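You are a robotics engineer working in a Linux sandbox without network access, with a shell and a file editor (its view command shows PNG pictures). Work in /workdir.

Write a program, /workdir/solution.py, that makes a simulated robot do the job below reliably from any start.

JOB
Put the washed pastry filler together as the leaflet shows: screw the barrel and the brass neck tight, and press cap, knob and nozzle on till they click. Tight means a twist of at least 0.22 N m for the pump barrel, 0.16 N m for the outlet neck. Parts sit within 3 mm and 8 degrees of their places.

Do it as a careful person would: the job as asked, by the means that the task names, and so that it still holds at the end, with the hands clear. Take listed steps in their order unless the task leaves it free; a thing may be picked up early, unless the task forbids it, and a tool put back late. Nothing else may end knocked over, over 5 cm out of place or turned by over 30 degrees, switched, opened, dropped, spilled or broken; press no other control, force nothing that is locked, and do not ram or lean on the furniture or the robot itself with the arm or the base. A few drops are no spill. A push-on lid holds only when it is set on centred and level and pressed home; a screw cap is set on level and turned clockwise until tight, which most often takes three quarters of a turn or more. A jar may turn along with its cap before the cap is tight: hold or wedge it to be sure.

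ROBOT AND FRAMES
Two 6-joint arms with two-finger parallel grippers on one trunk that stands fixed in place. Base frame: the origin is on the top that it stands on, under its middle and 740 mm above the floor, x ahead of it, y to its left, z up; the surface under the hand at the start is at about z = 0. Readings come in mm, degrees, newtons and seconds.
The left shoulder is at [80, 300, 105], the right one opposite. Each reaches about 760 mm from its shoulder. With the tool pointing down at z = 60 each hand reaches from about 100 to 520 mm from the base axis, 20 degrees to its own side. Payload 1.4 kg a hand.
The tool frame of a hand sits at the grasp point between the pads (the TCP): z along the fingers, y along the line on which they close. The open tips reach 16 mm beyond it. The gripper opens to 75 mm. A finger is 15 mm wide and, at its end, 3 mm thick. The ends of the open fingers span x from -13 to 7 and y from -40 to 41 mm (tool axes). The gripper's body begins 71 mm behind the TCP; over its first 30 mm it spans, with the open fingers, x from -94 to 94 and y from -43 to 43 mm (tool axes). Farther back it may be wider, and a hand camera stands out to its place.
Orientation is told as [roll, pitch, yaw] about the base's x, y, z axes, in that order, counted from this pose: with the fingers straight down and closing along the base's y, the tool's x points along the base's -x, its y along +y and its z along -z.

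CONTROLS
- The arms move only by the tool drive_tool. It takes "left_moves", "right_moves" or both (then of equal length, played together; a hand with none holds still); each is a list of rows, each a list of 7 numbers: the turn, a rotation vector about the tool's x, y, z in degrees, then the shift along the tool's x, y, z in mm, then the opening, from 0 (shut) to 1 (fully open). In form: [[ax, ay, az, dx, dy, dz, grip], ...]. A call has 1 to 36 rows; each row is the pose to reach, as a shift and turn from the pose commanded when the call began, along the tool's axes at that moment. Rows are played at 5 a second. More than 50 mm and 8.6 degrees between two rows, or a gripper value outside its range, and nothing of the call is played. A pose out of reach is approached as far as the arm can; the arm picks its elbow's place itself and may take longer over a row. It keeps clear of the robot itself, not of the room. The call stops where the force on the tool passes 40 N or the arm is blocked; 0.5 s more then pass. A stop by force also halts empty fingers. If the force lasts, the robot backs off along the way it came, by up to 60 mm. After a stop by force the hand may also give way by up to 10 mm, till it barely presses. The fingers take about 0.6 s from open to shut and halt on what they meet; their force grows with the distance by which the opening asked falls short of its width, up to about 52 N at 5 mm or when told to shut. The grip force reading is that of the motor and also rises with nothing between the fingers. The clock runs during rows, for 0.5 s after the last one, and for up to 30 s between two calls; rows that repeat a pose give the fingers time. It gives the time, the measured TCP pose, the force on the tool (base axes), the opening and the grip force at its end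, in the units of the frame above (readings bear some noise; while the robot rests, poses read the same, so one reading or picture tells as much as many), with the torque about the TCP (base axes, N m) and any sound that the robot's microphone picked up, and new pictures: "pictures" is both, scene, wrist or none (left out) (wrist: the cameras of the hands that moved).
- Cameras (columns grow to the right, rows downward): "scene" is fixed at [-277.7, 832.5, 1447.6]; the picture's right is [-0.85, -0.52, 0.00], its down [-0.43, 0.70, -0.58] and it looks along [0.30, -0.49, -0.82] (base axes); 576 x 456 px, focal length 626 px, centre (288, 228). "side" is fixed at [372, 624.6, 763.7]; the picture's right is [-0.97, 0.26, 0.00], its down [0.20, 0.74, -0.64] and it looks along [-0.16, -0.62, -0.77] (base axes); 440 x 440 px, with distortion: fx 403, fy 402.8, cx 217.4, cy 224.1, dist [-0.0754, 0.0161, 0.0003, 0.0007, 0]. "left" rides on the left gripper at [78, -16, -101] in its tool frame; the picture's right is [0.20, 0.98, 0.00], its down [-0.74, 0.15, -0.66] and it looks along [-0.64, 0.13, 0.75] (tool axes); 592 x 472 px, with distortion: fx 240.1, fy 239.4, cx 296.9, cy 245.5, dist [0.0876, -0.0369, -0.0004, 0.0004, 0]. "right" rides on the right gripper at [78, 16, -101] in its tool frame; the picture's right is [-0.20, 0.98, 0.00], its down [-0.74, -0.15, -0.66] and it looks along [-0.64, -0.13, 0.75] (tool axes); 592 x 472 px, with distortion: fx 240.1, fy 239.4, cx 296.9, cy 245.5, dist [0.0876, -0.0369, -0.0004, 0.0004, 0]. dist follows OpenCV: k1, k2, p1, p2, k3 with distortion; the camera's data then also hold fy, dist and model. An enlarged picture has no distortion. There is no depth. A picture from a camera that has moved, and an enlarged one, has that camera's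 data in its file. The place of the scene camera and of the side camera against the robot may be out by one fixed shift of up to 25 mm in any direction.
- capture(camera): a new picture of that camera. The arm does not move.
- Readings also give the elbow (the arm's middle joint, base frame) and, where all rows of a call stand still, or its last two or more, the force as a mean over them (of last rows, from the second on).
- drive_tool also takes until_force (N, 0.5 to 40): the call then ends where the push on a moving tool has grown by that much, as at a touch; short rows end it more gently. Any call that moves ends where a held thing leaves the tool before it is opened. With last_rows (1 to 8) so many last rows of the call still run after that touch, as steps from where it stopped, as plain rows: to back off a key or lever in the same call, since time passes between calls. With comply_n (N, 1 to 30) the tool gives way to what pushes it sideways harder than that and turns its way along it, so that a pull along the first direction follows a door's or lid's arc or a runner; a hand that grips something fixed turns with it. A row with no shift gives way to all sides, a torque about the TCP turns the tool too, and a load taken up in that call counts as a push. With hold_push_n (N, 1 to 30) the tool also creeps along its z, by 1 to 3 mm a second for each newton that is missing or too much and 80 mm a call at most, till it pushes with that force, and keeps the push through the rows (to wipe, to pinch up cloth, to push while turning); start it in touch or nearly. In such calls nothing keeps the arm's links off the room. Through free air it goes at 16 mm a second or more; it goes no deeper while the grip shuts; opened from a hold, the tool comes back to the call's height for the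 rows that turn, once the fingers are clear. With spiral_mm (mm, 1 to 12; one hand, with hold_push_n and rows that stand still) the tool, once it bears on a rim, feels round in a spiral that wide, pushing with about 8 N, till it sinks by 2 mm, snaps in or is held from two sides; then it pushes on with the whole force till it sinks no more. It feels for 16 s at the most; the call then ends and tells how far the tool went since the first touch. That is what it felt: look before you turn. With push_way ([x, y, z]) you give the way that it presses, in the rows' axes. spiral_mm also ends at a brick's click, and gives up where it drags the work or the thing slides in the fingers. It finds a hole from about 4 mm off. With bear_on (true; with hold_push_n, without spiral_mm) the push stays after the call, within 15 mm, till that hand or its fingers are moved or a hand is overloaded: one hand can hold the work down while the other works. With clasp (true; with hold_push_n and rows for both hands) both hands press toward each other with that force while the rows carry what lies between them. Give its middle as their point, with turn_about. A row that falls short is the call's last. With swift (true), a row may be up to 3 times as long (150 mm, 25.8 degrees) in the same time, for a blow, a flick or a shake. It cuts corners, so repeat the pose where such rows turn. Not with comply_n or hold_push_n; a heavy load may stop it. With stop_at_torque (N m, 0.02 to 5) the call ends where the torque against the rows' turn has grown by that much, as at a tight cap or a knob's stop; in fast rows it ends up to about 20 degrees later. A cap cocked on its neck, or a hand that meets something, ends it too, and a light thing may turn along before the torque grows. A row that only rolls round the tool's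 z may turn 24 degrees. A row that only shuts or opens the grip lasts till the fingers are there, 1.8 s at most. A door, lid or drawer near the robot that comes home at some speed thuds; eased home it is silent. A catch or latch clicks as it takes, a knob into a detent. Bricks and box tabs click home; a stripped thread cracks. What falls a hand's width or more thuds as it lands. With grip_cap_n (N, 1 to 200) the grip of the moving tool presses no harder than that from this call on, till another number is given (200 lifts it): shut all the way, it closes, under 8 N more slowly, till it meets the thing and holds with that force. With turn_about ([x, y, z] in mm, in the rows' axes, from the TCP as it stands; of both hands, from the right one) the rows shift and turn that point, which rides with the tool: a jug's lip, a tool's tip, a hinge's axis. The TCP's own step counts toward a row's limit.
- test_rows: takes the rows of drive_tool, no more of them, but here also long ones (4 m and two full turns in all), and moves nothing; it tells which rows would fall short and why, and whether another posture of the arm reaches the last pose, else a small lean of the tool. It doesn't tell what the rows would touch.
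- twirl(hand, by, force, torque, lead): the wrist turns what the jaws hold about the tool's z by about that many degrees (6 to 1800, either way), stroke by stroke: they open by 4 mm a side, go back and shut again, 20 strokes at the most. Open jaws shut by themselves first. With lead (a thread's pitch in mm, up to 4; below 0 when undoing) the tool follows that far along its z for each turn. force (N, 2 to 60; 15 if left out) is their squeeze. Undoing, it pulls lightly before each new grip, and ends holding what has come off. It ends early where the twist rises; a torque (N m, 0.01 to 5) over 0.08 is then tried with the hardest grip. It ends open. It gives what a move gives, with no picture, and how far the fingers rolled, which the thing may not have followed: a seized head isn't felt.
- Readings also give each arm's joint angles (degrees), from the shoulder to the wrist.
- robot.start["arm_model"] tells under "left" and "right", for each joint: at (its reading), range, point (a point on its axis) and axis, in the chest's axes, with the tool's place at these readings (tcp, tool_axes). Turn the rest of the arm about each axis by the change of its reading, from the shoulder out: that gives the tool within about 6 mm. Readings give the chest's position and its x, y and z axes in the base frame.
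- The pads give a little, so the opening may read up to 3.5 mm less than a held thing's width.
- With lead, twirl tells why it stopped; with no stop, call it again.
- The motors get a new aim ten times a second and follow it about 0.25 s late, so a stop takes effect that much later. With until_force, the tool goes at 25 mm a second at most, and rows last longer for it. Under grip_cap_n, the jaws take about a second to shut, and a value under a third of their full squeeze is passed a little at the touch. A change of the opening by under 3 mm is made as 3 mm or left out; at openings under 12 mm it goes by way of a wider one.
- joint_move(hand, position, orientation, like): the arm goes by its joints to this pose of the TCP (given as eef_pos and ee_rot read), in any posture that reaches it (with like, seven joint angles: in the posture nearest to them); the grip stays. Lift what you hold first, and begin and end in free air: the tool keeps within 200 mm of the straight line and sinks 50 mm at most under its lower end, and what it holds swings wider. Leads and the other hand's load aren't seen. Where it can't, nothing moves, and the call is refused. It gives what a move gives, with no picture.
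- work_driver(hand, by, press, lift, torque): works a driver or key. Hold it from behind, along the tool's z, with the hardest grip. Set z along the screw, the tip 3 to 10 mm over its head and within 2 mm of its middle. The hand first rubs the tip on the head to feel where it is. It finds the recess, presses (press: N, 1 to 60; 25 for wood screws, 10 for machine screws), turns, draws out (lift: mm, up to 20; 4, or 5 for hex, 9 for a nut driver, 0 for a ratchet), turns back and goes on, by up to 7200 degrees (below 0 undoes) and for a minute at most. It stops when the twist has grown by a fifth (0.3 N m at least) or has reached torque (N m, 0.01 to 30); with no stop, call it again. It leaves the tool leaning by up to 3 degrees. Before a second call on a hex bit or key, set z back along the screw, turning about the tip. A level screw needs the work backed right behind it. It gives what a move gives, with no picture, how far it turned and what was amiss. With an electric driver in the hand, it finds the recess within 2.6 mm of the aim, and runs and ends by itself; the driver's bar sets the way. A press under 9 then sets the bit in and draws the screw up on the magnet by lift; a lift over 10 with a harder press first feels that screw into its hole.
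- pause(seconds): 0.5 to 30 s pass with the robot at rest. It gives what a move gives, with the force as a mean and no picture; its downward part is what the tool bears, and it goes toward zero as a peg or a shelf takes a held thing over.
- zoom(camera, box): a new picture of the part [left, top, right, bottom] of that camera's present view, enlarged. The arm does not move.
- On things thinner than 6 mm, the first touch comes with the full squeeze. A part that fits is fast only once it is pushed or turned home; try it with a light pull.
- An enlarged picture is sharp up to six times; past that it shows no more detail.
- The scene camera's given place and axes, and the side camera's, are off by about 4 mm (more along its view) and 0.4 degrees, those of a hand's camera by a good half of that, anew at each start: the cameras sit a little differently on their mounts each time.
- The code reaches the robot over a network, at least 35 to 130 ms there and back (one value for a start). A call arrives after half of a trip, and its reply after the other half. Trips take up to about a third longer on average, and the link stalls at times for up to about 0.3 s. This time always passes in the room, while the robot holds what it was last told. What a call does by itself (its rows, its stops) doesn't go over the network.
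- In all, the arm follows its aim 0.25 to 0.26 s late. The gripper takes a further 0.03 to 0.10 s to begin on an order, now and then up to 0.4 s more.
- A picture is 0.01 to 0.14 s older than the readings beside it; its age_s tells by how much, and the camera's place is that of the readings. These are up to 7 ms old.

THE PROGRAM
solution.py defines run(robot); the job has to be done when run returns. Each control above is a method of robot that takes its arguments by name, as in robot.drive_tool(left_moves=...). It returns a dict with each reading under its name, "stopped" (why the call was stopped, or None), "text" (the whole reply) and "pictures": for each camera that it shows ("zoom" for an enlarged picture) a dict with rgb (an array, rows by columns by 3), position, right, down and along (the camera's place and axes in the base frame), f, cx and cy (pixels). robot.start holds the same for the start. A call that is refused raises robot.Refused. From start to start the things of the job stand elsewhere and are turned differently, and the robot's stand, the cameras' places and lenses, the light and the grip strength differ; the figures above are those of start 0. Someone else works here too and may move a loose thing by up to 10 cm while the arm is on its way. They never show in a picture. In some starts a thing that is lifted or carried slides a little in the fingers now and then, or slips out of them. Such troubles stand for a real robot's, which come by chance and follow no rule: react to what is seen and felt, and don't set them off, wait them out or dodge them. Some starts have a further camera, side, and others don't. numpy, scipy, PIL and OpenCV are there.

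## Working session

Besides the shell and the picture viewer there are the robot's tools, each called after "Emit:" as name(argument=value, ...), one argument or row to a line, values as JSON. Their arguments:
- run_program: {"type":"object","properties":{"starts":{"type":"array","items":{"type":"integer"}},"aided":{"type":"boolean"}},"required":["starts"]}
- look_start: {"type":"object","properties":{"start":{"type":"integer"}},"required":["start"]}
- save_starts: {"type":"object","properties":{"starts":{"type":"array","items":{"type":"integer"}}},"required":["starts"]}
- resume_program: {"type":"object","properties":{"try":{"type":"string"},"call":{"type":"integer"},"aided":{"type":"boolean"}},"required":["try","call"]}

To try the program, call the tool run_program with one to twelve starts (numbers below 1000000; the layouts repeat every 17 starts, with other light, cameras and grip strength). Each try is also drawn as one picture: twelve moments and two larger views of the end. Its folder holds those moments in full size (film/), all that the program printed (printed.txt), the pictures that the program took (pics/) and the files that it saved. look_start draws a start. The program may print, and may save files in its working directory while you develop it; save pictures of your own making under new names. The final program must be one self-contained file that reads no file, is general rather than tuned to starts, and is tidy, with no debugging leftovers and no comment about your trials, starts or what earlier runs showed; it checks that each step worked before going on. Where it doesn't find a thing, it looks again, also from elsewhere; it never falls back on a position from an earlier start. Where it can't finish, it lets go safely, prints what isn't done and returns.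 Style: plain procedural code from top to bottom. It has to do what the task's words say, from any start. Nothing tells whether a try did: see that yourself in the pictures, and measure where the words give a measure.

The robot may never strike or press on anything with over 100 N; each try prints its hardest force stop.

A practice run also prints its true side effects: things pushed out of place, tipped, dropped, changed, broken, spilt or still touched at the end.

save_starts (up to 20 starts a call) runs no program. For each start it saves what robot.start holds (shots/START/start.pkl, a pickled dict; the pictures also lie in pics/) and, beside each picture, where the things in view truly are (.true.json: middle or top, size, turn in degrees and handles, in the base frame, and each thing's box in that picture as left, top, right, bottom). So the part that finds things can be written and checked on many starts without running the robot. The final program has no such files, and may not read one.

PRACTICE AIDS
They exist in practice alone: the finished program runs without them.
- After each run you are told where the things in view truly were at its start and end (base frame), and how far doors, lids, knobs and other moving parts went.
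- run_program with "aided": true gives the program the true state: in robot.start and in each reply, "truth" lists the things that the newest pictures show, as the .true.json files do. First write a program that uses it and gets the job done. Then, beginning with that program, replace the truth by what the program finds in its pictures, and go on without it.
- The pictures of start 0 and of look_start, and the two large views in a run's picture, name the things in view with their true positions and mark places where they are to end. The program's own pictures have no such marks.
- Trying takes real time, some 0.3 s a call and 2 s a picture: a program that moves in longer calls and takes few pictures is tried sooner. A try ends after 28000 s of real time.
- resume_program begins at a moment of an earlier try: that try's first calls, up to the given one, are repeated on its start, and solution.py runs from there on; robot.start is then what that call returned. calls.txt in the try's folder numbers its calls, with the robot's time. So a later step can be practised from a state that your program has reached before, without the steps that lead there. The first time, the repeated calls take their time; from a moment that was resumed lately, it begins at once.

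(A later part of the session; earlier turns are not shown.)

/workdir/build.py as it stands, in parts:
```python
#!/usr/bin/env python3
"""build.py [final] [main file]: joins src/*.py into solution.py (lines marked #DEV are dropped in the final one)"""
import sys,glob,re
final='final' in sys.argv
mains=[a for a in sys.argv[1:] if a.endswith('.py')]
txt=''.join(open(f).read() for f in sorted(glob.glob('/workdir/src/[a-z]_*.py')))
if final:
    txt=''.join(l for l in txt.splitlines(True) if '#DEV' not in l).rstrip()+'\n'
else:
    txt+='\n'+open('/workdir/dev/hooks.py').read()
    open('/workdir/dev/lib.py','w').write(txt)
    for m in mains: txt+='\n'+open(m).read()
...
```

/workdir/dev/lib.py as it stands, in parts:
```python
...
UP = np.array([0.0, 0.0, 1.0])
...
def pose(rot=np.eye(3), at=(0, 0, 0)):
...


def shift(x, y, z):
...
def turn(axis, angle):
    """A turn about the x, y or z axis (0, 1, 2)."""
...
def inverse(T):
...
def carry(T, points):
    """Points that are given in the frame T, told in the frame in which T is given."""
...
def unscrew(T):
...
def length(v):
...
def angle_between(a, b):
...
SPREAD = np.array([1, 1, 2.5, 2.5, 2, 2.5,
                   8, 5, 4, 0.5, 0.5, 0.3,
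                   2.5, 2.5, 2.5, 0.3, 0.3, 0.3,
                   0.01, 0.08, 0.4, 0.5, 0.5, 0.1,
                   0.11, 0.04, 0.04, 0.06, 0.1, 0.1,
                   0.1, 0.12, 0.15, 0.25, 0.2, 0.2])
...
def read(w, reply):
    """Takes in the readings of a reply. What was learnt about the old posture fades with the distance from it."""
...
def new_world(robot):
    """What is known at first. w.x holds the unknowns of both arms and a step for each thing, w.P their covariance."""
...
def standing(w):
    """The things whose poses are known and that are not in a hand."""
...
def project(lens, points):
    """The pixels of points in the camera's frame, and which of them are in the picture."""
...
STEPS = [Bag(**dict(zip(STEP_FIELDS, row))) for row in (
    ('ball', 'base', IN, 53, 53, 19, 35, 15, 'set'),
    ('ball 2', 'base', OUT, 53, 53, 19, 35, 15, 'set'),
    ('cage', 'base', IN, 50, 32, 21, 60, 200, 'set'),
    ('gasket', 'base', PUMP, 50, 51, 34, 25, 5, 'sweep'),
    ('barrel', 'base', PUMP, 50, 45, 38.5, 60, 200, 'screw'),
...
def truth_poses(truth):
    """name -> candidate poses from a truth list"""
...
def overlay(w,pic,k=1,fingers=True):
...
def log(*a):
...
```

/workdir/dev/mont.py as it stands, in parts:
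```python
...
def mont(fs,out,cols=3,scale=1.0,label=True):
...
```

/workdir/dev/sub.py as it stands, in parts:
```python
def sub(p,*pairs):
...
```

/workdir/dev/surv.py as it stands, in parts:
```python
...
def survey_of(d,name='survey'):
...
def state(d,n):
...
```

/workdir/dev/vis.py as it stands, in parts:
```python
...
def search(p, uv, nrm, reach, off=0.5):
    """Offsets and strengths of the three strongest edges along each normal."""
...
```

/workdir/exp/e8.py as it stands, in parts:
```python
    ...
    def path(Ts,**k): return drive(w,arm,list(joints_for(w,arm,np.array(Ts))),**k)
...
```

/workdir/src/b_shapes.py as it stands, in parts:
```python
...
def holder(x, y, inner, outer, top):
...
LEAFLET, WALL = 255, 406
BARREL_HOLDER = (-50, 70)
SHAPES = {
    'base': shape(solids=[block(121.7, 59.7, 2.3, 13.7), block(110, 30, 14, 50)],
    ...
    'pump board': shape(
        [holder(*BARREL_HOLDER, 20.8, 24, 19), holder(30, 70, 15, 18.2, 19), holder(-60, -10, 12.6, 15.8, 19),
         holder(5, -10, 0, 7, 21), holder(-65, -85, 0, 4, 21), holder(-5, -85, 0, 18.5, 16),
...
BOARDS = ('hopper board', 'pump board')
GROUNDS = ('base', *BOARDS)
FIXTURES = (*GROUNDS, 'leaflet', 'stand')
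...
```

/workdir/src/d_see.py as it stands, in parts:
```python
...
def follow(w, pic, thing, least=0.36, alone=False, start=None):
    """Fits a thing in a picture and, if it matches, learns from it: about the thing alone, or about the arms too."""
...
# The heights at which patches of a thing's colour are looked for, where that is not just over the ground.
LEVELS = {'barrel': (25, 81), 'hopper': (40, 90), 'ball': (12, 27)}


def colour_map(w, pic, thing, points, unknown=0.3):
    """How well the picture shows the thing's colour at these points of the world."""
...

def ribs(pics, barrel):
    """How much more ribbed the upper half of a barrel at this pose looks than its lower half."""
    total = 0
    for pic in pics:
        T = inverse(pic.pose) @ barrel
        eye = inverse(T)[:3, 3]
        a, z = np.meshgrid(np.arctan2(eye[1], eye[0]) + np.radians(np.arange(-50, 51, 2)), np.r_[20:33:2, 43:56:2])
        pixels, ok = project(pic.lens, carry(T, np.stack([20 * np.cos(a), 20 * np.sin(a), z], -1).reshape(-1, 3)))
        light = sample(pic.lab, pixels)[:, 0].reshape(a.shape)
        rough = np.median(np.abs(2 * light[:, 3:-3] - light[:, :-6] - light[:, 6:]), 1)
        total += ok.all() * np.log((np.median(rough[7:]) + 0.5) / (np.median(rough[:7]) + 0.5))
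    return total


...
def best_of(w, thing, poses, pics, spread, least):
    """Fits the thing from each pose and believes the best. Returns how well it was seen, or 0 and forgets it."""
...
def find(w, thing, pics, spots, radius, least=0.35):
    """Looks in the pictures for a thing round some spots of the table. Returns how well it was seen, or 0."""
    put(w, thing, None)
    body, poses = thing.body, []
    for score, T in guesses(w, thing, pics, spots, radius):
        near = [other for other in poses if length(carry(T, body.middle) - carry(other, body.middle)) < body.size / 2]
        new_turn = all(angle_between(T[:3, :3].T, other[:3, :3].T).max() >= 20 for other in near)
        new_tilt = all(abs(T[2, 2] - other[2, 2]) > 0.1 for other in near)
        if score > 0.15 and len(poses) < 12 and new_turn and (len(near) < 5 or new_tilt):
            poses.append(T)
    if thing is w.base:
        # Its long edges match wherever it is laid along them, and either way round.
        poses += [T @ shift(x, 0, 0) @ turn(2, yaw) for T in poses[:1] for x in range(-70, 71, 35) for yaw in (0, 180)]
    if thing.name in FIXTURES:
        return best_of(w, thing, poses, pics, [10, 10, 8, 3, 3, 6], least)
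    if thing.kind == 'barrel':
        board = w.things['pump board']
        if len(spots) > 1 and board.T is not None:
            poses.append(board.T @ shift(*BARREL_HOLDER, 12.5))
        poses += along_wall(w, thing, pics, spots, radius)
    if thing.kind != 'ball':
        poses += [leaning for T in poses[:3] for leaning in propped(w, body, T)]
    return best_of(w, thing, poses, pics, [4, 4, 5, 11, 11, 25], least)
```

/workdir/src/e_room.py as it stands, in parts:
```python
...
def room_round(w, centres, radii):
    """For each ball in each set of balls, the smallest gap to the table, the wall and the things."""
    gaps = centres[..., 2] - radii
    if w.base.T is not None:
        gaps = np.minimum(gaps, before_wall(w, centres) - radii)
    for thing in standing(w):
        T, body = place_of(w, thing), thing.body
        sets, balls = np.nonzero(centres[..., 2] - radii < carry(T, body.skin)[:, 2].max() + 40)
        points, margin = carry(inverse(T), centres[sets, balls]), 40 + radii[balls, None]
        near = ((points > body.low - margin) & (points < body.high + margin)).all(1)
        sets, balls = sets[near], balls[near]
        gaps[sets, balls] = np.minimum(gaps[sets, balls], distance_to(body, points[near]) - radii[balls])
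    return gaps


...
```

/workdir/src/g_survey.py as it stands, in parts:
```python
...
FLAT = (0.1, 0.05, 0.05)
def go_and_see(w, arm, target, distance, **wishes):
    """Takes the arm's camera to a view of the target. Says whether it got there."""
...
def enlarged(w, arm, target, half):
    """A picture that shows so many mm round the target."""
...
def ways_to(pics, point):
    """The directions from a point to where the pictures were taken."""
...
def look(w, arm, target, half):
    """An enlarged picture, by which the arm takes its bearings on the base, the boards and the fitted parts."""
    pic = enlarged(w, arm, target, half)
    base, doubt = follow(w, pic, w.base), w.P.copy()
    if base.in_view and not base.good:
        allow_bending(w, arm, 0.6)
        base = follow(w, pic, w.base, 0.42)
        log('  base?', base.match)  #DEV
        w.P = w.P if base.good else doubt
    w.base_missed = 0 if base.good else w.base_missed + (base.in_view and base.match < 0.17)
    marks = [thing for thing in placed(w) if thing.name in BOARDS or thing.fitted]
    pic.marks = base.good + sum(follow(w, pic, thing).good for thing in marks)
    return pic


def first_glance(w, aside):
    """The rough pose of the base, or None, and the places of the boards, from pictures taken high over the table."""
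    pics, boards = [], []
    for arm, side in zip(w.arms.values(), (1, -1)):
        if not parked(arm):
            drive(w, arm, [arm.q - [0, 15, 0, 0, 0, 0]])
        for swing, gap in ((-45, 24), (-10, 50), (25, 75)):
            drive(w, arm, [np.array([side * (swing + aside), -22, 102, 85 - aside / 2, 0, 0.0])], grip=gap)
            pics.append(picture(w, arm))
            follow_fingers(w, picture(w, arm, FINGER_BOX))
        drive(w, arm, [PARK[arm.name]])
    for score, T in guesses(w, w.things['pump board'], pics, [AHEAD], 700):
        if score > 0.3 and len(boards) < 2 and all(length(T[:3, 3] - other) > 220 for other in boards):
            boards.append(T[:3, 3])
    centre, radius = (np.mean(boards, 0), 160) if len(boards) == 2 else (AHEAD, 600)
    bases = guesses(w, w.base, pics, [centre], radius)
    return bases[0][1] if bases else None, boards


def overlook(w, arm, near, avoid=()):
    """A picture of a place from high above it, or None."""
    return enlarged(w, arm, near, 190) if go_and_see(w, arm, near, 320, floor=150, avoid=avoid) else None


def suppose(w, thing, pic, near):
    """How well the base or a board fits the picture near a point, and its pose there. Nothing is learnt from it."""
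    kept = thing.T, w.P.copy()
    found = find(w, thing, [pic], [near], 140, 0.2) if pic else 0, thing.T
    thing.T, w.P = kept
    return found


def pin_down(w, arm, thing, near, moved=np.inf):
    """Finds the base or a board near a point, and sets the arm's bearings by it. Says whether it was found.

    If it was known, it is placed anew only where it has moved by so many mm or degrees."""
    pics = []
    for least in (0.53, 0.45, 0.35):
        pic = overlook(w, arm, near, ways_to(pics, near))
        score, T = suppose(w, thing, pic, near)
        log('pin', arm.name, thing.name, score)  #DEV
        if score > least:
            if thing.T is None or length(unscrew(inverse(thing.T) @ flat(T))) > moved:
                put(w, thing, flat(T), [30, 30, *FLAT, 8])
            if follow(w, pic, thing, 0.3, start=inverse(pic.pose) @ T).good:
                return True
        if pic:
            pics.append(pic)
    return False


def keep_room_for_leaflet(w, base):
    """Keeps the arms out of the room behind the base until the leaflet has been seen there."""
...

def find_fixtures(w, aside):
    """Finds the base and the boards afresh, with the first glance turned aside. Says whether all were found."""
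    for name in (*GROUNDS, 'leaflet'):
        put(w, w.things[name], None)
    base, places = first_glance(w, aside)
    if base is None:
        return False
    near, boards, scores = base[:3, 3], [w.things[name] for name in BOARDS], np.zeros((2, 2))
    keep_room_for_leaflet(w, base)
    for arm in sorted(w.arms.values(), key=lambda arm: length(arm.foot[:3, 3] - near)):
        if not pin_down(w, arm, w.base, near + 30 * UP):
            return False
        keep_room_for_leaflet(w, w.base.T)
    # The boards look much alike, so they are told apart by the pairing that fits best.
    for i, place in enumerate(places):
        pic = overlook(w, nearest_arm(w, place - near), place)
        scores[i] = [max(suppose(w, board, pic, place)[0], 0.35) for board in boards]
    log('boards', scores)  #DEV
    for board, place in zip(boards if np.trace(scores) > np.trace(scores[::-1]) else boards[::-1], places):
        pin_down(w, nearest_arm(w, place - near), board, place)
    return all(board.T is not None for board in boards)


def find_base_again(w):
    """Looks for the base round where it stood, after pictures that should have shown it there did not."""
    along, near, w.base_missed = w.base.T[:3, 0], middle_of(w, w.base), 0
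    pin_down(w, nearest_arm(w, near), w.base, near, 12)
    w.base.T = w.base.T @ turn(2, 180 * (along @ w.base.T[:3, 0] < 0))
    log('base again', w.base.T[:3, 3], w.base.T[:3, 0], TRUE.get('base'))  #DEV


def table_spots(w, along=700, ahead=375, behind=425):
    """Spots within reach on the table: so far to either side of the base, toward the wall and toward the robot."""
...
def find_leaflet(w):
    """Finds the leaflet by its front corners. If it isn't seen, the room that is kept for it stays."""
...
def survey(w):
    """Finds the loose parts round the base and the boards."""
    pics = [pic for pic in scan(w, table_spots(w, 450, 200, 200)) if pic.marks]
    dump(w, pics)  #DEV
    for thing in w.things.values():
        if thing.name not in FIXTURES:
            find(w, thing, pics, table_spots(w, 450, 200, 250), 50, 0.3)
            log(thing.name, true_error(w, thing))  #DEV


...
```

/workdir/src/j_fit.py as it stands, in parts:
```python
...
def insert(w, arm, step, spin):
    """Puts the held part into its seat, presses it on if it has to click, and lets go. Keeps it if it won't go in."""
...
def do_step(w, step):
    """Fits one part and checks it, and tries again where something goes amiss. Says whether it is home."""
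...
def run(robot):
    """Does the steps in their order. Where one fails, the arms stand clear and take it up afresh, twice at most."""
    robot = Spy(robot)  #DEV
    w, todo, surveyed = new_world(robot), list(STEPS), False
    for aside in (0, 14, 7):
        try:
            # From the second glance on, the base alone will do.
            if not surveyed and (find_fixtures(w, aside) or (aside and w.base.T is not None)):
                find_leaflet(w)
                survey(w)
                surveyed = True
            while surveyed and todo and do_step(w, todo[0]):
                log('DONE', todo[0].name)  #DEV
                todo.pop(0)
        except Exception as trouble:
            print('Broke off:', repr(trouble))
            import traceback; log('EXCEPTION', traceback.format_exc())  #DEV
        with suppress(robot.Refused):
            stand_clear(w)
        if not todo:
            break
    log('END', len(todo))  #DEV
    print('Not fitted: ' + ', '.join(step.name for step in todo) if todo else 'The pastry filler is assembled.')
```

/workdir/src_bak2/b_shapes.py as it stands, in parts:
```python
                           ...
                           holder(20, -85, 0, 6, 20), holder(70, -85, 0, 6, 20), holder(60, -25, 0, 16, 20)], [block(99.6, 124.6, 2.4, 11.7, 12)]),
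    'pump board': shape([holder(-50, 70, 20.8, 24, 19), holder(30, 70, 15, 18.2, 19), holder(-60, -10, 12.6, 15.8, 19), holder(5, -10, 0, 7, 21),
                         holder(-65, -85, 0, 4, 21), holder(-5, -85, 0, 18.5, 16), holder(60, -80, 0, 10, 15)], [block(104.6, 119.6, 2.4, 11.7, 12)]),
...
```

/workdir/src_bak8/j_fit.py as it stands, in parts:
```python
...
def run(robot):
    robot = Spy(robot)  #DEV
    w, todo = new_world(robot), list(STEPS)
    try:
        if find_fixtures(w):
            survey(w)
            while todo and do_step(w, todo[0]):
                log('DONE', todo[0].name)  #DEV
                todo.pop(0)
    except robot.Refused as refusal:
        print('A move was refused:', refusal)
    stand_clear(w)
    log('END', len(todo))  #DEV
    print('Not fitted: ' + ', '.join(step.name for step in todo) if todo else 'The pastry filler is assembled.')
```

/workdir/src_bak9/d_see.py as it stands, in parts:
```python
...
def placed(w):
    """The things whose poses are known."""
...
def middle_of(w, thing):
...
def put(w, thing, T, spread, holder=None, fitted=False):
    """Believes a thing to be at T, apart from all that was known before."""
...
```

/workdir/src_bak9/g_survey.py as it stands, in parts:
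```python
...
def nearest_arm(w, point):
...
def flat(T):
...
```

```bash
cd /workdir; cp -r src src_bak11; cat dev/sub.py; cat > /tmp/e1.py <<'E'
import sys; sys.path.insert(0,'/workdir/dev')
from sub import sub
sub('src/b_shapes.py',
("""BARREL_HOLDER = (-50, 70)
""","""# The board that has holders for a kind of thing, and where the thing stands in each of them.
HOLDERS = {'barrel': ('pump board', [(-50, 70, 12.5)]), 'ball': ('hopper board', [(20, -85, 19), (70, -85, 19)])}
"""),
("holder(*BARREL_HOLDER, 20.8","holder(-50, 70, 20.8"))
sub('src/d_see.py',
("""LEVELS = {'barrel': (25, 81), 'hopper': (40, 90), 'ball': (12, 27)}
""","""LEVELS = {'barrel': (25, 81), 'hopper': (40, 90), 'ball': (12, 27)}
# By how many mm and degrees the first guess at a fixture, and at a loose part, may be off.
FIXTURE_GUESS, PART_GUESS = (10, 10, 8, 3, 3, 6), (4, 4, 5, 11, 11, 25)
"""),
("""def ribs(pics, barrel):""","""def in_holders(w, thing):
    \"\"\"The poses in which a thing may stand in the holders that a board has for it, and that no other thing takes.\"\"\"
    name, places = HOLDERS.get(thing.kind, ('base', []))
    poses = [] if w.things[name].T is None else [w.things[name].T @ shift(*place) for place in places]
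    others = [middle_of(w, other) for other in placed(w) if other.kind == thing.kind and other is not thing]
    return [T for T in poses if all(length(T[:2, 3] - other[:2]) > 25 for other in others)]


def ribs(pics, barrel):"""),
("""        return best_of(w, thing, poses, pics, [10, 10, 8, 3, 3, 6], least)
    if thing.kind == 'barrel':
        board = w.things['pump board']
        if len(spots) > 1 and board.T is not None:
            poses.append(board.T @ shift(*BARREL_HOLDER, 12.5))
        poses += along_wall""","""        return best_of(w, thing, poses, pics, FIXTURE_GUESS, least)
    if len(spots) > 1:
        poses += in_holders(w, thing)
    if thing.kind == 'barrel':
        poses += along_wall"""),
("pics, [4, 4, 5, 11, 11, 25], least)","pics, PART_GUESS, least)"))
sub('src/g_survey.py',
('''def suppose(w, thing, pic, near):
    """How well the base or a board fits the picture near a point, and its pose there. Nothing is learnt from it."""
    kept = thing.T, w.P.copy()
    found = find(w, thing, [pic], [near], 140, 0.2) if pic else 0, thing.T
    thing.T, w.P = kept
    return found
''','''def suppose(w, thing, pics, near):
    """How well the base or a board fits all the pictures near a point, and its pose in the last. Nothing is learnt."""
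    kept, best = (thing.T, w.P.copy()), (0, None)
    poses = [thing.T for pic in pics if find(w, thing, [pic], [near], 140, 0.2)]
    for T in [T @ turn(2, yaw) for T in poses for yaw in (0, 180)]:
        score = np.mean([best_of(w, thing, [T, flat(T)], [pic], FIXTURE_GUESS, 0) for pic in pics])
        if score > best[0] and thing.T is not None:
            best = score, thing.T
    thing.T, w.P = kept
    return best


def begun(w):
    return any(thing.fitted for thing in w.things.values())
'''),
('''    """An enlarged picture, by which''','''    """An enlarged picture, by which'''),
('''    """A picture of a place from high above it, or None."""
    return enlarged(w, arm, near, 190) if go_and_see(w, arm, near, 320, floor=150, avoid=avoid) else None
''','''    """A picture of a place from high above it, in a list; an empty one if the arm can't get there."""
    return [enlarged(w, arm, near, 190)] if go_and_see(w, arm, near, 320, floor=150, avoid=avoid) else []
'''),
('''        pic = overlook(w, arm, near, ways_to(pics, near))
        score, T = suppose(w, thing, pic, near)
        log('pin', arm.name, thing.name, score)  #DEV
        if score > least:
            if thing.T is None or length(unscrew(inverse(thing.T) @ flat(T))) > moved:
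                put(w, thing, flat(T), [30, 30, *FLAT, 8])
            if follow(w, pic, thing, 0.3, start=inverse(pic.pose) @ T).good:
                return True
        if pic:
            pics.append(pic)
    return False
''','''        new = overlook(w, arm, near, ways_to(pics, near))
        pics += new
        score, T = suppose(w, thing, pics, near) if new else (0, None)
        log('pin', arm.name, thing.name, score)  #DEV
        if score > least:
            if thing is w.base and begun(w):
                # The fitted parts hide the holes that tell its ends apart.
                T = T @ turn(2, 180 * (T[:3, 0] @ thing.T[:3, 0] < 0))
            if thing.T is None or length(unscrew(inverse(thing.T) @ flat(T))) > moved:
                put(w, thing, flat(T), [30, 30, *FLAT, 8])
            if follow(w, pics[-1], thing, 0.3, start=inverse(pics[-1].pose) @ T).good:
                return True
    return False
'''),
('''def find_fixtures(w, aside):
    """Finds the base and the boards afresh, with the first glance turned aside. Says whether all were found."""
    for name in (*GROUNDS, 'leaflet'):
        put(w, w.things[name], None)
    base, places = first_glance(w, aside)
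    if base is None:
        return False
    near, boards, scores = base[:3, 3], [w.things[name] for name in BOARDS], np.zeros((2, 2))
    keep_room_for_leaflet(w, base)
    for arm in sorted(w.arms.values(), key=lambda arm: length(arm.foot[:3, 3] - near)):
        if not pin_down(w, arm, w.base, near + 30 * UP):
''','''def doubt_all(w):
    """Forgets the things, apart from the fitted parts and the base under them, and doubts the arms' bearings."""
    for thing in placed(w):
        if not (thing.fitted or thing.name == 'stand' or (thing is w.base and begun(w))):
            put(w, thing, None)
    for arm in w.arms.values():
        w.P[arm.slots, arm.slots] += SPREAD ** 2 / 2


def find_fixtures(w, aside):
    """Finds the base and the boards, with the first glance turned aside. Says whether all were found."""
    base, places = first_glance(w, aside)
    if base is None:
        return False
    near, boards, scores = base[:3, 3], [w.things[name] for name in BOARDS], np.zeros((2, 2))
    keep_room_for_leaflet(w, base)
    for arm, moved in zip(sorted(w.arms.values(), key=lambda arm: length(arm.foot[:3, 3] - near)), (12, np.inf)):
        if not pin_down(w, arm, w.base, near + 30 * UP, moved):
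'''),
('''def pin_down(w, arm, thing, near, moved=np.inf):''','''def pin_down(w, arm, thing, near, moved=12):'''),
('''    centre, radius = (np.mean(boards, 0), 160)''','''    if w.base.T is not None:
        return w.base.T, boards
    centre, radius = (np.mean(boards, 0), 160)'''),
('''        pic = overlook(w, nearest_arm(w, place - near), place)
        scores[i] = [max(suppose(w, board, pic, place)[0], 0.35) for board in boards]''','''        pics = overlook(w, nearest_arm(w, place - near), place)
        scores[i] = [max(suppose(w, board, pics, place)[0], 0.35) for board in boards]'''),
('''    along, near, w.base_missed = w.base.T[:3, 0], middle_of(w, w.base), 0
    pin_down(w, nearest_arm(w, near), w.base, near, 12)
    w.base.T = w.base.T @ turn(2, 180 * (along @ w.base.T[:3, 0] < 0))
''','''    near, w.base_missed = middle_of(w, w.base), 0
    pin_down(w, nearest_arm(w, near), w.base, near)
'''),
('''        if thing.name not in FIXTURES:
            find(w, thing, pics, table_spots(w, 450, 200, 250), 50, 0.3)
''','''        if thing.T is None and thing.name not in FIXTURES:
            # A ball shows faintly from afar, so less will do where it has its holder.
            if not (thing.kind == 'ball' and best_of(w, thing, in_holders(w, thing), pics, PART_GUESS, 0.27)):
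                find(w, thing, pics, table_spots(w, 450, 200, 250), 50, 0.3)
'''))
sub('src/j_fit.py',
('''    """Does the steps in their order. Where one fails, the arms stand clear and take it up afresh, twice at most."""''',
'''    """Does the steps in their order. Where one fails, it looks over the whole table anew and goes on, twice at most."""'''),
('''    w, todo, surveyed = new_world(robot), list(STEPS), False
''','''    w, todo = new_world(robot), list(STEPS)
'''),
('''            if not surveyed and (find_fixtures(w, aside) or (aside and w.base.T is not None)):
                find_leaflet(w)
                survey(w)
                surveyed = True
            while surveyed and todo and do_step(w, todo[0]):
                log('DONE', todo[0].name)  #DEV
                todo.pop(0)
''','''            if find_fixtures(w, aside) or (aside and w.base.T is not None):
                find_leaflet(w)
                survey(w)
                while todo and do_step(w, todo[0]):
                    log('DONE', todo[0].name)  #DEV
                    todo.pop(0)
'''),
('''        if not todo:
            break
    log('END\'''','''        if not todo:
            break
        doubt_all(w)
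    log('END\''''))
E
python3 /tmp/e1.py; python3 build.py; grep -n "def flat" -A6 src/*.py; awk 'length>120 && !/#DEV/' src/*.py; cat dev/res.sh; cat exp/leaf.py; cat src/e_room.py | sed -n 1,80p
```

```text
def sub(p,*pairs):
    p='/workdir/'+p; s=open(p).read()
    for a,b in pairs:
        assert a in s,(p,a); s=s.replace(a,b)
    open(p,'w').write(s)
2436 lines
src/a_head.py:73:def flat(T):
src/a_head.py-74-    """The pose laid flat on the table."""
src/a_head.py-75-    return shift(T[0, 3], T[1, 3], 0) @ turn(2, np.degrees(np.arctan2(T[1, 0], T[0, 0])))
src/a_head.py-76-
src/a_head.py-77-
src/a_head.py-78-def length(v):
src/a_head.py-79-    return np.sqrt((np.asarray(v) ** 2).sum(-1))
#!/bin/bash
# res.sh RUN CALL FIRST LAST [main]
cd /workdir; (echo "RUN,CALL,FIRST,LAST='$1',$2,$3,$4"; cat ${5:-exp/r.py}) > /tmp/main.py; python3 build.py /tmp/main.py
def run(robot):
    robot=Spy(robot); w=new_world(robot)
    find_fixtures(w,0); find_leaflet(w)
    Lt=truth_poses([TRUE['leaflet']])['leaflet'][0]; B=truth_poses([TRUE['base']])['base'][0]
    print('true',unscrew(inverse(B)@Lt)[[0,1,5]],'est',unscrew(inverse(w.base.T)@w.things['leaflet'].T)[[0,1,5]],DEV.n)
# ---------------------------------------------------------------- keeping clear

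def finger_balls():
    out = []
    for z in (14.5, 10, 5, -1, -7, -14, -23, -34, -48):
        r = np.interp(-z, (-16, 12, 50), (3, 7, 23)) / 2
        back = np.interp(-z, (-16, 12, 32, 48), (-5, -30, -55, -98))
        out += [(x, r, z, r) for x in np.linspace(7 - r, back + r, 4 if z > -20 else 5)]
    return np.array(out)


# Balls that fill a finger and the gripper's body (x, y, z, radius), and the links (after which joint, where, radius).
FINGER_BALLS = finger_balls()
PALM_BALLS = np.array([*product((-5, -25, -45, -65, -83), (-32, -11, 11, 32), [-72], [16]),
                       (-44, 0, -100, 33), (-44, 0, -130, 33), (-82, 0, -92, 19),
                       (0, 0, -112, 16), (25, 0, -112, 18), (50, 0, -112, 22)])
LINK_BALLS = ((1, (0, 0, 90), 45), (1, (0, 0, 180), 45), (2, (0, 0, 0), 50), (2, (70, 0, 55), 40),
              (2, (160, 0, 60), 35), (3, (0, 0, 0), 45), (3, (50, 0, -60), 42), (4, (0, 0, 0), 40))
# The room round both feet that the robot keeps its hands out of, seen from either foot.
FEET = shape([([(0, -64), (78, -64), (78, 80), (0, 80)], (0, y)) for y in (-600, 0, 600)],
             [np.add(block(46, 117, -64, -14), (0, y, 0)) for y in (-600, 0, 600)])
# Turns of the joints that raise the hand, for ways round what stands between two postures.
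DETOURS = [[0, -8, 0, 0, 0, 0], [0, -18, 0, 0, 0, 0], [0, -8, -14, 14, 0, 0], [0, -32, 8, 0, 0, 0],
           [0, -20, -20, 20, 0, 0]]


def hand_balls(arm, gap):
    """The balls that fill the gripper and its camera, in the tool's frame, for one opening or for many."""
    balls = np.r_[FINGER_BALLS, FINGER_BALLS * [1, -1, 1, 1], PALM_BALLS, [[84, arm.mount[1, 3], -106, 25]]]
    sides = np.r_[np.repeat([0.5, -0.5], len(FINGER_BALLS)), np.zeros(len(PALM_BALLS) + 1)]
    return balls + np.multiply.outer(gap, np.outer(sides, [0, 1, 0, 0]))


def link_balls(w, arm, q):
    """The pose of the tool, and the centres and radii of the balls that fill the links."""
    frames = chain(q + joint_errors(w, arm, q))
    foot = foot_pose(w, arm)
    centres = np.concatenate([carry(foot @ frames[link], [at]) for link, at, _ in LINK_BALLS], -2)
    return foot @ frames[-1], centres, np.array([radius for _, _, radius in LINK_BALLS], float)


def room_round(w, centres, radii):
    """For each ball in each set of balls, the smallest gap to the table, the wall and the things."""
    gaps = centres[..., 2] - radii
    if w.base.T is not None:
        gaps = np.minimum(gaps, before_wall(w, centres) - radii)
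    for thing in standing(w):
        T, body = place_of(w, thing), thing.body
        sets, balls = np.nonzero(centres[..., 2] - radii < carry(T, body.skin)[:, 2].max() + 40)
        points, margin = carry(inverse(T), centres[sets, balls]), 40 + radii[balls, None]
        near = ((points > body.low - margin) & (points < body.high + margin)).all(1)
        sets, balls = sets[near], balls[near]
        gaps[sets, balls] = np.minimum(gaps[sets, balls], distance_to(body, points[near]) - radii[balls])
    return gaps


def room_to_itself(q, balls):
    """For each posture, the gap between the hand and the arms' feet, or between its camera and its upper arm."""
    frames = chain(q)
    centres, radii = carry(frames[-1], balls[..., :3]), np.broadcast_to(balls[..., 3], (len(q), balls.shape[-2]))
    camera = carry(inverse(frames[1]), centres[:, -1:])[:, 0]
    gaps = length(camera - np.clip(camera, 0, 264 * UP)) - radii[:, -1] - 42
    tools = frames[-1][:, :2, 3]
    near = length(tools - np.round(tools / 600) * (0, 600)) < 280
    to_feet = distance_to(FEET, centres[near].reshape(-1, 3)).reshape(radii[near].shape) - radii[near]
    gaps[near] = np.minimum(gaps[near], to_feet.min(1))
    return gaps


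def clearance(w, arm, q, gap=None):
    """For each posture, the smallest gap between the arm and everything else, 40 at the most.

    With no opening given, it is for the hand as it is, with what it holds and the other arm where it stands."""
    tools, links, link_radii = link_balls(w, arm, q)
    balls = hand_balls(arm, arm.gap if gap is None else gap)
    gaps = np.minimum(room_to_itself(q, balls), 40)
    if gap is None and arm.load:
        points = carry(arm.load.T, arm.load.body.skin)
        balls = np.r_[balls, np.c_[points, np.zeros(len(points))]]
    centres = np.concatenate([carry(tools, balls[..., :3]), links], 1)
```

```bash
cd /workdir; export OMP_NUM_THREADS=1 OPENBLAS_NUM_THREADS=1; cat > /tmp/e2.py <<'E'
import sys; sys.path.insert(0,'/workdir/dev')
from sub import sub
sub('src/g_survey.py',
("""    for thing in placed(w):
        if not (thing.fitted or""","""    for thing in standing(w):
        if not (thing.fitted or"""),
("        if not pin_down(w, arm, w.base, near + 30 * UP, moved):","        if not pin_down(w, arm, w.base, near + 30 * UP, moved) and not begun(w):"))
E
python3 /tmp/e2.py; python3 build.py; cat > /tmp/b4.py <<'E'
import sys,glob,pickle,re,time; sys.path.insert(0,'/workdir/dev')
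from surv import *
for d in sys.argv[1:]:
    L=open(f'/workdir/runs/{d}/log.txt').read().split('\n')
    ns=[int(re.match(r'\[(\d+)',l).group(1)) for l in L[:12] if re.search(r'pin \w+ hopper',l)]
    pics=[state(d,n)[1] for n in ns]; w,_=state(d,ns[-1]); th=w.things['hopper board']
    B=truth_poses([TRUE['base']])['base'][0]; H=truth_poses([TRUE['hopper board']])['hopper board'][0]
    if (w.base.T[:3,0]@B[:3,0])<0: B=B@turn(2,180)
    T=w.base.T@inverse(B)@H
    for off in ((10,-5),(0,40),(-40,0),(-30,-30)):
        out=[]
        for k in range(1,len(pics)+1):
            t0=time.time(); s,S=suppose(w,th,pics[:k],T[:3,3]+[*off,0]); out.append('%.2f %s'%(s,None if S is None else np.round(unscrew(inverse(T)@S)).astype(int).tolist()))
        print(d,off,out,'%.1fs'%(time.time()-t0),flush=True)
E
(python3 /tmp/b4.py 039_start95 039_start94 038_start111 038_start106 > /tmp/o1.txt &); python3 /tmp/b4.py 041_start112 041_start115 038_start103; sleep 5; cat /tmp/o1.txt; ls runs/03[4-9]*/search*.pkl | head -20
```

```text
2436 lines
041_start112 (10, -5) ['0.50 [-7, -5, 0, -1, 2, -1]', '0.50 [-6, 0, 1, -1, 2, -1]', '0.50 [-3, -1, 4, 1, 1, -1]'] 6.7s
041_start112 (0, 40) ['0.40 [-31, -30, -1, 1, 3, 89]', '0.50 [-6, 0, 1, -1, 2, -1]', '0.50 [-3, -1, 4, 1, 1, -1]'] 6.2s
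041_start112 (-40, 0) ['0.50 [-7, -5, 0, -1, 2, -1]', '0.50 [-6, 0, 1, -1, 2, -1]', '0.50 [-3, -1, 4, 1, 1, -1]'] 6.3s
041_start112 (-30, -30) ['0.50 [-7, -5, 0, -1, 2, -1]', '0.50 [-6, 0, 1, -1, 2, -1]', '0.50 [-3, -1, 4, 1, 1, -1]'] 6.5s
041_start115 (10, -5) ['0.53 [-3, -1, 1, 0, 0, 0]', '0.45 [0, 4, 2, 0, 1, 0]', '0.45 [5, 4, 5, 0, 0, 0]'] 6.3s
041_start115 (0, 40) ['0.53 [-3, -1, 1, 0, 0, 0]', '0.45 [0, 4, 2, 0, 1, 0]', '0.45 [5, 4, 5, 0, 0, 0]'] 6.3s
041_start115 (-40, 0) ['0.53 [-3, -1, 1, 0, 0, 0]', '0.46 [0, 4, 2, 0, 1, 0]', '0.45 [5, 4, 5, 0, 0, 0]'] 6.5s
041_start115 (-30, -30) ['0.53 [-3, -1, 1, 0, 0, 0]', '0.46 [0, 4, 2, 0, 1, 0]', '0.45 [5, 4, 5, 0, 0, 0]'] 6.3s
038_start103 (10, -5) ['0.51 [-3, 0, 6, 0, 1, 0]', '0.49 [0, -1, 3, 0, 0, 0]'] 3.4s
038_start103 (0, 40) ['0.51 [-3, 0, 6, 0, 2, 0]', '0.49 [0, -1, 3, -1, 0, 0]'] 3.2s
038_start103 (-40, 0) ['0.51 [-3, 0, 6, 0, 2, 0]', '0.49 [0, -1, 3, 0, 0, 0]'] 3.3s
038_start103 (-30, -30) ['0.51 [-3, 0, 6, 0, 1, 0]', '0.49 [0, -1, 3, 0, 0, 0]'] 3.3s
039_start95 (10, -5) ['0.50 [-6, -4, 1, -1, 1, -1]', '0.49 [-5, 1, 2, 0, 1, -1]'] 3.2s
039_start95 (0, 40) ['0.50 [-6, -4, 1, -1, 1, -1]', '0.49 [-5, 1, 2, 0, 1, -1]'] 3.4s
039_start95 (-40, 0) ['0.50 [-6, -4, 1, -1, 1, -1]', '0.49 [-5, 1, 2, 0, 1, -1]'] 3.1s
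039_start95 (-30, -30) ['0.50 [-6, -4, 1, -1, 1, -1]', '0.49 [-5, 1, 2, 0, 1, -1]'] 3.1s
039_start94 (10, -5) ['0.52 [-3, 8, -1, 0, 0, 0]', '0.51 [-3, 8, -1, 0, 0, 0]'] 3.4s
039_start94 (0, 40) ['0.52 [-3, 8, -1, 0, 0, 0]', '0.51 [-3, 8, -1, 0, 0, 0]'] 3.3s
039_start94 (-40, 0) ['0.52 [-3, 8, -1, 0, 0, 0]', '0.51 [-3, 8, -1, 0, 0, 0]'] 3.3s
039_start94 (-30, -30) ['0.52 [-3, 8, -1, 0, 0, 0]', '0.51 [-3, 8, -1, 0, 0, 0]'] 3.3s
038_start111 (10, -5) ['0.51 [-2, 7, 0, -1, 0, 0]', '0.51 [-4, 8, 0, 0, 0, 0]'] 3.2s
038_start111 (0, 40) ['0.51 [-2, 7, 0, -1, 0, 0]', '0.51 [-4, 8, 0, 0, 0, 0]'] 3.2s
038_start111 (-40, 0) ['0.51 [-2, 7, 0, -1, 0, 0]', '0.51 [-4, 8, 0, 0, 0, 0]'] 3.2s
038_start111 (-30, -30) ['0.51 [-2, 7, 0, -1, 0, 0]', '0.51 [-4, 8, 0, 0, 0, 0]'] 3.2s
038_start106 (10, -5) ['0.48 [-8, 5, 0, -1, 1, 0]', '0.48 [-6, 9, 1, 0, 1, 0]'] 3.3s
038_start106 (0, 40) ['0.48 [-8, 5, 0, -1, 1, 0]', '0.48 [-6, 9, 1, 0, 1, 0]'] 3.3s
038_start106 (-40, 0) ['0.48 [-8, 5, 0, -1, 1, 0]', '0.48 [-6, 9, 1, 0, 1, 0]'] 3.4s
038_start106 (-30, -30) ['0.48 [-8, 5, 0, -1, 1, 0]', '0.48 [-6, 9, 1, 0, 1, 0]'] 3.5s
runs/035_start83/search178.pkl
runs/035_start84/search114.pkl
runs/035_start84/search138.pkl
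runs/035_start87/search317.pkl
runs/035_start87/search337.pkl
runs/035_start87/search359.pkl
runs/035_start87/search393.pkl
runs/035_start88/search502.pkl
runs/035_start88/search532.pkl
runs/035_start89/search504.pkl
runs/035_start90/search450.pkl
runs/036_start87/search620.pkl
runs/036_start93/search497.pkl
runs/036_start95/search277.pkl
runs/036_start95/search303.pkl
runs/036_start95/search333.pkl
runs/036_start95/search371.pkl
runs/036_start96/search248.pkl
runs/036_start96/search273.pkl
runs/036_start96/search299.pkl
```

```bash
cd /workdir; export OMP_NUM_THREADS=1 OPENBLAS_NUM_THREADS=1; cat > /tmp/b5.py <<'E'
import sys,glob,pickle,re,time; sys.path.insert(0,'/workdir/dev')
from surv import *
for f in sorted(glob.glob('/workdir/runs/03[5-9]*/search*.pkl'))[:40]:
    d,name=f.split('/')[-2:]; w=survey_of(d,name[:-4]); 
    for t in w.things.values():
        if t.name not in FIXTURES and t.T is not None and length(t.T[:2,3])<130: t.T=None
    th=w.things['ball']
    if int(name[6:-4])<160 or not w.pics: continue
    s=[round(float(best_of(w,th,[w.things['hopper board'].T@shift(x,-85,19)],w.pics,PART_GUESS,0)),2) for x in (20,70)]
    if any(s): print(d,name,s)
E
python3 /tmp/b5.py; grep -n "== CP.*nozzle\|see nozzle\|depth\|press\|HEARD\|over seat" runs/041_start118/log.txt | sed -n '/CP.*nozzle/,$p' | head -50 | cut -c1-200
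```

```text
035_start83 search178.pkl [0.03, 0.03]
035_start87 search337.pkl [0.04, 0.04]
035_start87 search359.pkl [0.02, 0.02]
035_start87 search393.pkl [0.04, 0.03]
035_start88 search502.pkl [0.0, 0.03]
035_start88 search532.pkl [0.03, 0.03]
036_start93 search497.pkl [0.04, 0.04]
036_start95 search303.pkl [0.03, 0.02]
036_start95 search333.pkl [0.04, 0.03]
036_start95 search371.pkl [0.02, 0.03]
036_start96 search248.pkl [0.04, 0.05]
036_start96 search273.pkl [0.03, 0.02]
036_start96 search338.pkl [0.04, 0.04]
037_start95 search305.pkl [0.02, 0.02]
038_start100 search206.pkl [0.03, 0.04]
038_start108 search518.pkl [0.03, 0.03]
038_start111 search250.pkl [0.03, 0.0]
038_start111 search299.pkl [0.03, 0.03]
038_start111 search332.pkl [0.05, 0.04]
038_start111 search354.pkl [0.03, 0.02]
404:[527|1460] == CP 527 nozzle 
407:[534|1489]   see nozzle (0.79 1 0.53 [-0.56 -0.19 -0.90 0.22 0.54 -0.00]) 1 [0.4 0.5 0.3] tilt 102/102
410:[537|1492]   see nozzle (0.66 1 0.90 [-0.17 -0.00 -0.58 -0.10 0.09 0.01]) 1 [0.5 0.2 0.5] tilt 102/102
417:[543|1501] == CP 543 nozzle 
420:[550|1526]   see nozzle (0.77 1 0.27 [0.10 0.01 -0.71 -0.03 -0.05 0.00]) 1 [ 0.5 -0.2  0.9] tilt 101/101
425:[555|1532]   see nozzle (0.58 1 1.64 [-0.03 -0.32 -0.66 0.10 -0.06 0.01]) 1 [ 0.8 -0.5  1. ] tilt 101/101
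431:[560|1539]   see nozzle (0.65 0.77 3.33 [2.6 0.2 -0.4 0.4 -8.7 0.0]) 0 [-0.1 -0.5  1. ] tilt 92/92
435:[564|1561]   see nozzle (0.55 0.77 0.05 [0.08 0.05 -0.03 0.12 -0.12 0.01]) 0 [-2.4 -1.   3.5] tilt 101/101
440:[571|1572] == CP 571 nozzle 
443:[578|1586]   see nozzle (0.30 1 1.71 [-0.4 2.3 1.1 -0.1 -0.4 0.3]) 0 [-0.3 -0.4  1.6] tilt 101/101
447:[582|1589]   see nozzle (0.27 1 0.32 [-0.31 0.43 -0.01 -0.01 -0.08 0.07]) 0 [-0.3 -0.3  1.7] tilt 101/101
456:[590|1600]   see nozzle (0.27 0.80 0.11 [-0.30 -0.05 -0.45 -0.42 0.39 0.02]) 0 [-0.3 -0.   1.5] tilt 101/101
457:[590|1600]   see nozzle (0.27 0.80 0.04 [-0.27 -0.03 -0.59 -0.43 0.45 0.02]) 0 [-0.3 -0.   1.5] tilt 101/101
462:[596|1619]   see nozzle (0.48 0.81 0.09 [-0.63 -0.22 0.87 -0.32 -0.17 -0.05]) 1 [0.5 0.1 2.9] tilt 1/1
463:[596|1619]   over seat [-2.3 -0.6 -1.2 -0.3 0.4 -0.3]
468:[600|1628]   see nozzle (0.45 0.81 0.06 [-0.06 -0.10 0.11 -0.05 0.01 -0.02]) 2 [1.5 0.7 2.2] tilt 0/1
469:[600|1628]   over seat [-0.5 0.8 -1.9 0.4 0.2 -0.0]
473:[603|1633] == CP 603 nozzle held 156
475:[605|1637]   see nozzle (0.47 0.81 0.00 [-0.01 -0.01 0.04 -0.00 -0.03 -0.00]) 2 [1.2 0.4 2.2] tilt 2/2
476:[605|1637]   depth -1.12 [-3.7 -8.3 7.3] [-0.37 0.06 0.08 0.05 -0.32 -0.14]
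478:[607|1641]   see nozzle (0.47 0.81 0.01 [-0.02 -0.04 0.03 -0.02 0.01 -0.00]) 2 [1.6 0.1 3.2] tilt 2/2
479:[607|1641]   depth -1.12 [0.9 -4.4 6.6] [-0.37 0.00 -0.06 -0.15 -0.41 -0.02]
481:[609|1652]   see nozzle (0.45 0.81 0.00 [0.00 -0.00 0.02 0.02 0.01 -0.00]) 2 [0.7 0.3 2.6] tilt 2/1
482:[609|1652]   depth 1.49 [-2.0 -2.2 5.6] [-0.29 0.09 0.03 0.12 -0.21 -0.06]
485:[611|1656]   see nozzle (0.46 0.81 0.00 [0.03 -0.00 0.01 0.00 -0.03 0.00]) 2 [1.  0.1 2.5] tilt 1/0
486:[611|1656]   over seat [-0.36 0.06 0.44 0.10 -0.75 -0.30]
491:[615|1662] == CP 615 nozzle held 156
493:[617|1666]   see nozzle (0.47 0.81 0.01 [-0.03 -0.01 0.01 0.00 0.04 -0.00]) 2 [1.  0.5 3. ] tilt 2/1
494:[617|1666]   depth -0.95 [-8.1 -11.1 11.2] [-0.36 -0.02 -0.00 0.11 -0.32 0.13]
496:[619|1670]   see nozzle (0.46 0.81 0.00 [0.01 0.01 0.03 0.00 0.01 0.00]) 2 [1.2 0.4 3.2] tilt 2/1
497:[619|1670]   depth -1.18 [-5.0 -7.4 10.1] [-0.36 -0.13 -0.02 -0.07 -0.38 0.18]
499:[621|1682]   see nozzle (0.45 0.81 0.00 [-0.02 -0.00 0.00 0.02 0.03 -0.00]) 2 [1.5 0.3 3.3] tilt 1/1
500:[621|1682]   depth 1.79 [-0.5 -2.4 5.5] [-0.16 -0.03 -0.02 0.18 -0.04 0.02]
503:[623|1688]   see nozzle (0.49 0.81 0.03 [0.01 0.05 -0.08 0.06 0.05 0.00]) 2 [0.7 0.1 2.9] tilt 0/0
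504:[623|1688]   over seat [0.07 -0.77 0.82 -0.13 -0.18 -0.10]
507:[625|1693]   see nozzle (0.47 0.81 0.00 [0.01 -0.01 -0.03 -0.02 -0.01 0.00]) 2 [0.8 0.7 2.9] tilt 0/0
508:[625|1693]   over seat [0.3 1.0 1.9 0.0 -0.2 -0.0]
510:[626|1695] == CP 626 nozzle held 156
512:[628|1700]   see nozzle (0.48 0.81 0.01 [-0.01 -0.01 0.06 0.00 -0.01 -0.00]) 2 [1.2 0.4 2.2] tilt 2/2
513:[628|1700]   depth -1.13 [-3.6 -5.7 9.1] [-0.35 -0.01 -0.00 0.16 -0.18 -0.08]
515:[630|1705]   see nozzle (0.47 0.81 0.00 [-0.02 -0.01 0.02 0.01 0.00 -0.00]) 2 [1.3 0.1 2.3] tilt 3/2
516:[630|1705]   depth -1.26 [0.5 -6.7 9.9] [-0.31 -0.06 0.01 -0.31 -0.44 0.13]
518:[632|1719]   see nozzle (0.46 0.81 0.00 [-0.04 -0.00 -0.03 -0.00 0.09 0.00]) 2 [1.4 0.4 2.3] tilt 1/1
519:[632|1719]   depth 1.82 [-3.8 -5.3 7.6] [-0.21 0.03 0.04 0.08 -0.08 0.10]
522:[634|1724]   see nozzle (0.46 0.81 0.00 [0.00 -0.02 -0.00 -0.02 0.00 -0.00]) 2 [0.8 0.7 3. ] tilt 1/0
523:[634|1724]   over seat [-1.0 -0.6 -0.1 0.5 -0.5 -0.3]
526:[636|1728] == CP 636 nozzle held 156
528:[638|1734]   see nozzle (0.48 0.81 0.00 [-0.01 0.00 0.01 0.01 0.00 0.00]) 2 [ 1.5 -0.   2.9] tilt 2/2
529:[638|1734]   depth -1.80 [-9.2 -8.6 8.8] [-0.28 -0.11 -0.01 0.13 -0.24 0.05]
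531:[640|1738]   see nozzle (0.47 0.81 0.01 [0.03 -0.01 0.05 -0.00 -0.02 -0.00]) 2 [0.7 0.2 2.8] tilt 2/2
```

```bash
cd /workdir; export OMP_NUM_THREADS=1 OPENBLAS_NUM_THREADS=1; sed -i 's/pics, PART_GUESS, 0.27))/pics, PART_GUESS, 0.2))/' src/g_survey.py; python3 build.py; cat > /tmp/n1.py <<'E'
import sys,glob,pickle,re,time; sys.path.insert(0,'/workdir/dev')
from surv import *
import lib
lib.log=lambda *a:None; lib.snap=lambda *a:None
fs=[]
for d,n in (('041_start118',600),('041_start118',609)):
    w,pic=state(d,n); th=w.things['nozzle']
    for t in [w.base]+[t for t in placed(w) if t.fitted]: follow(w,pic,t)
    follow(w,pic,th,0.2)
    for k,im in enumerate((overlay(w,pic,3),cv2.resize(pic.rgb8,None,fx=3,fy=3,interpolation=cv2.INTER_CUBIC))):
        c=project(pic.lens,carry(inverse(pic.pose),middle_of(w,th)))[0]*3; x,y=np.maximum(c.astype(int)-[330,330],0)
        f='/tmp/n_%d_%d.jpg'%(n,k); cv2.imwrite(f,im[y:y+760,x:x+760,::-1]); fs.append(f)
    print(length(pic.pose[:3,3]-middle_of(w,th)),pic.lens.focal,angle_between(pic.pose[:3,3]-middle_of(w,th),UP),TRUE['nozzle'],TRUE['neck'])
mont(fs,'/tmp/m.png',2,0.9)
E
python3 /tmp/n1.py
```

```text
2436 lines
121.71922814221527 [517.8 517.8] 25.6896501485836 {'name': 'nozzle', 'centre': [344.0, -268.0, 112.0], 'size': [23.0, 23.0, 55.0], 'yaw': -138.0, 'tilt': 1, 'foot_top_z': [84.0, 139.0]} {'name': 'outlet neck', 'centre': [345.0, -269.0, 62.0], 'size': [32.0, 32.0, 45.0], 'yaw': -131.0, 'tilt': 0, 'foot_top_z': [39.0, 84.0]}
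121.62835990730005 [502.4 502.4] 27.43936801760193 {'name': 'nozzle', 'centre': [345.0, -270.0, 108.0], 'size': [23.0, 23.0, 55.0], 'yaw': -139.0, 'tilt': 1, 'foot_top_z': [80.0, 136.0]} {'name': 'outlet neck', 'centre': [345.0, -269.0, 62.0], 'size': [32.0, 32.0, 45.0], 'yaw': -131.0, 'tilt': 0, 'foot_top_z': [39.0, 84.0]}
```

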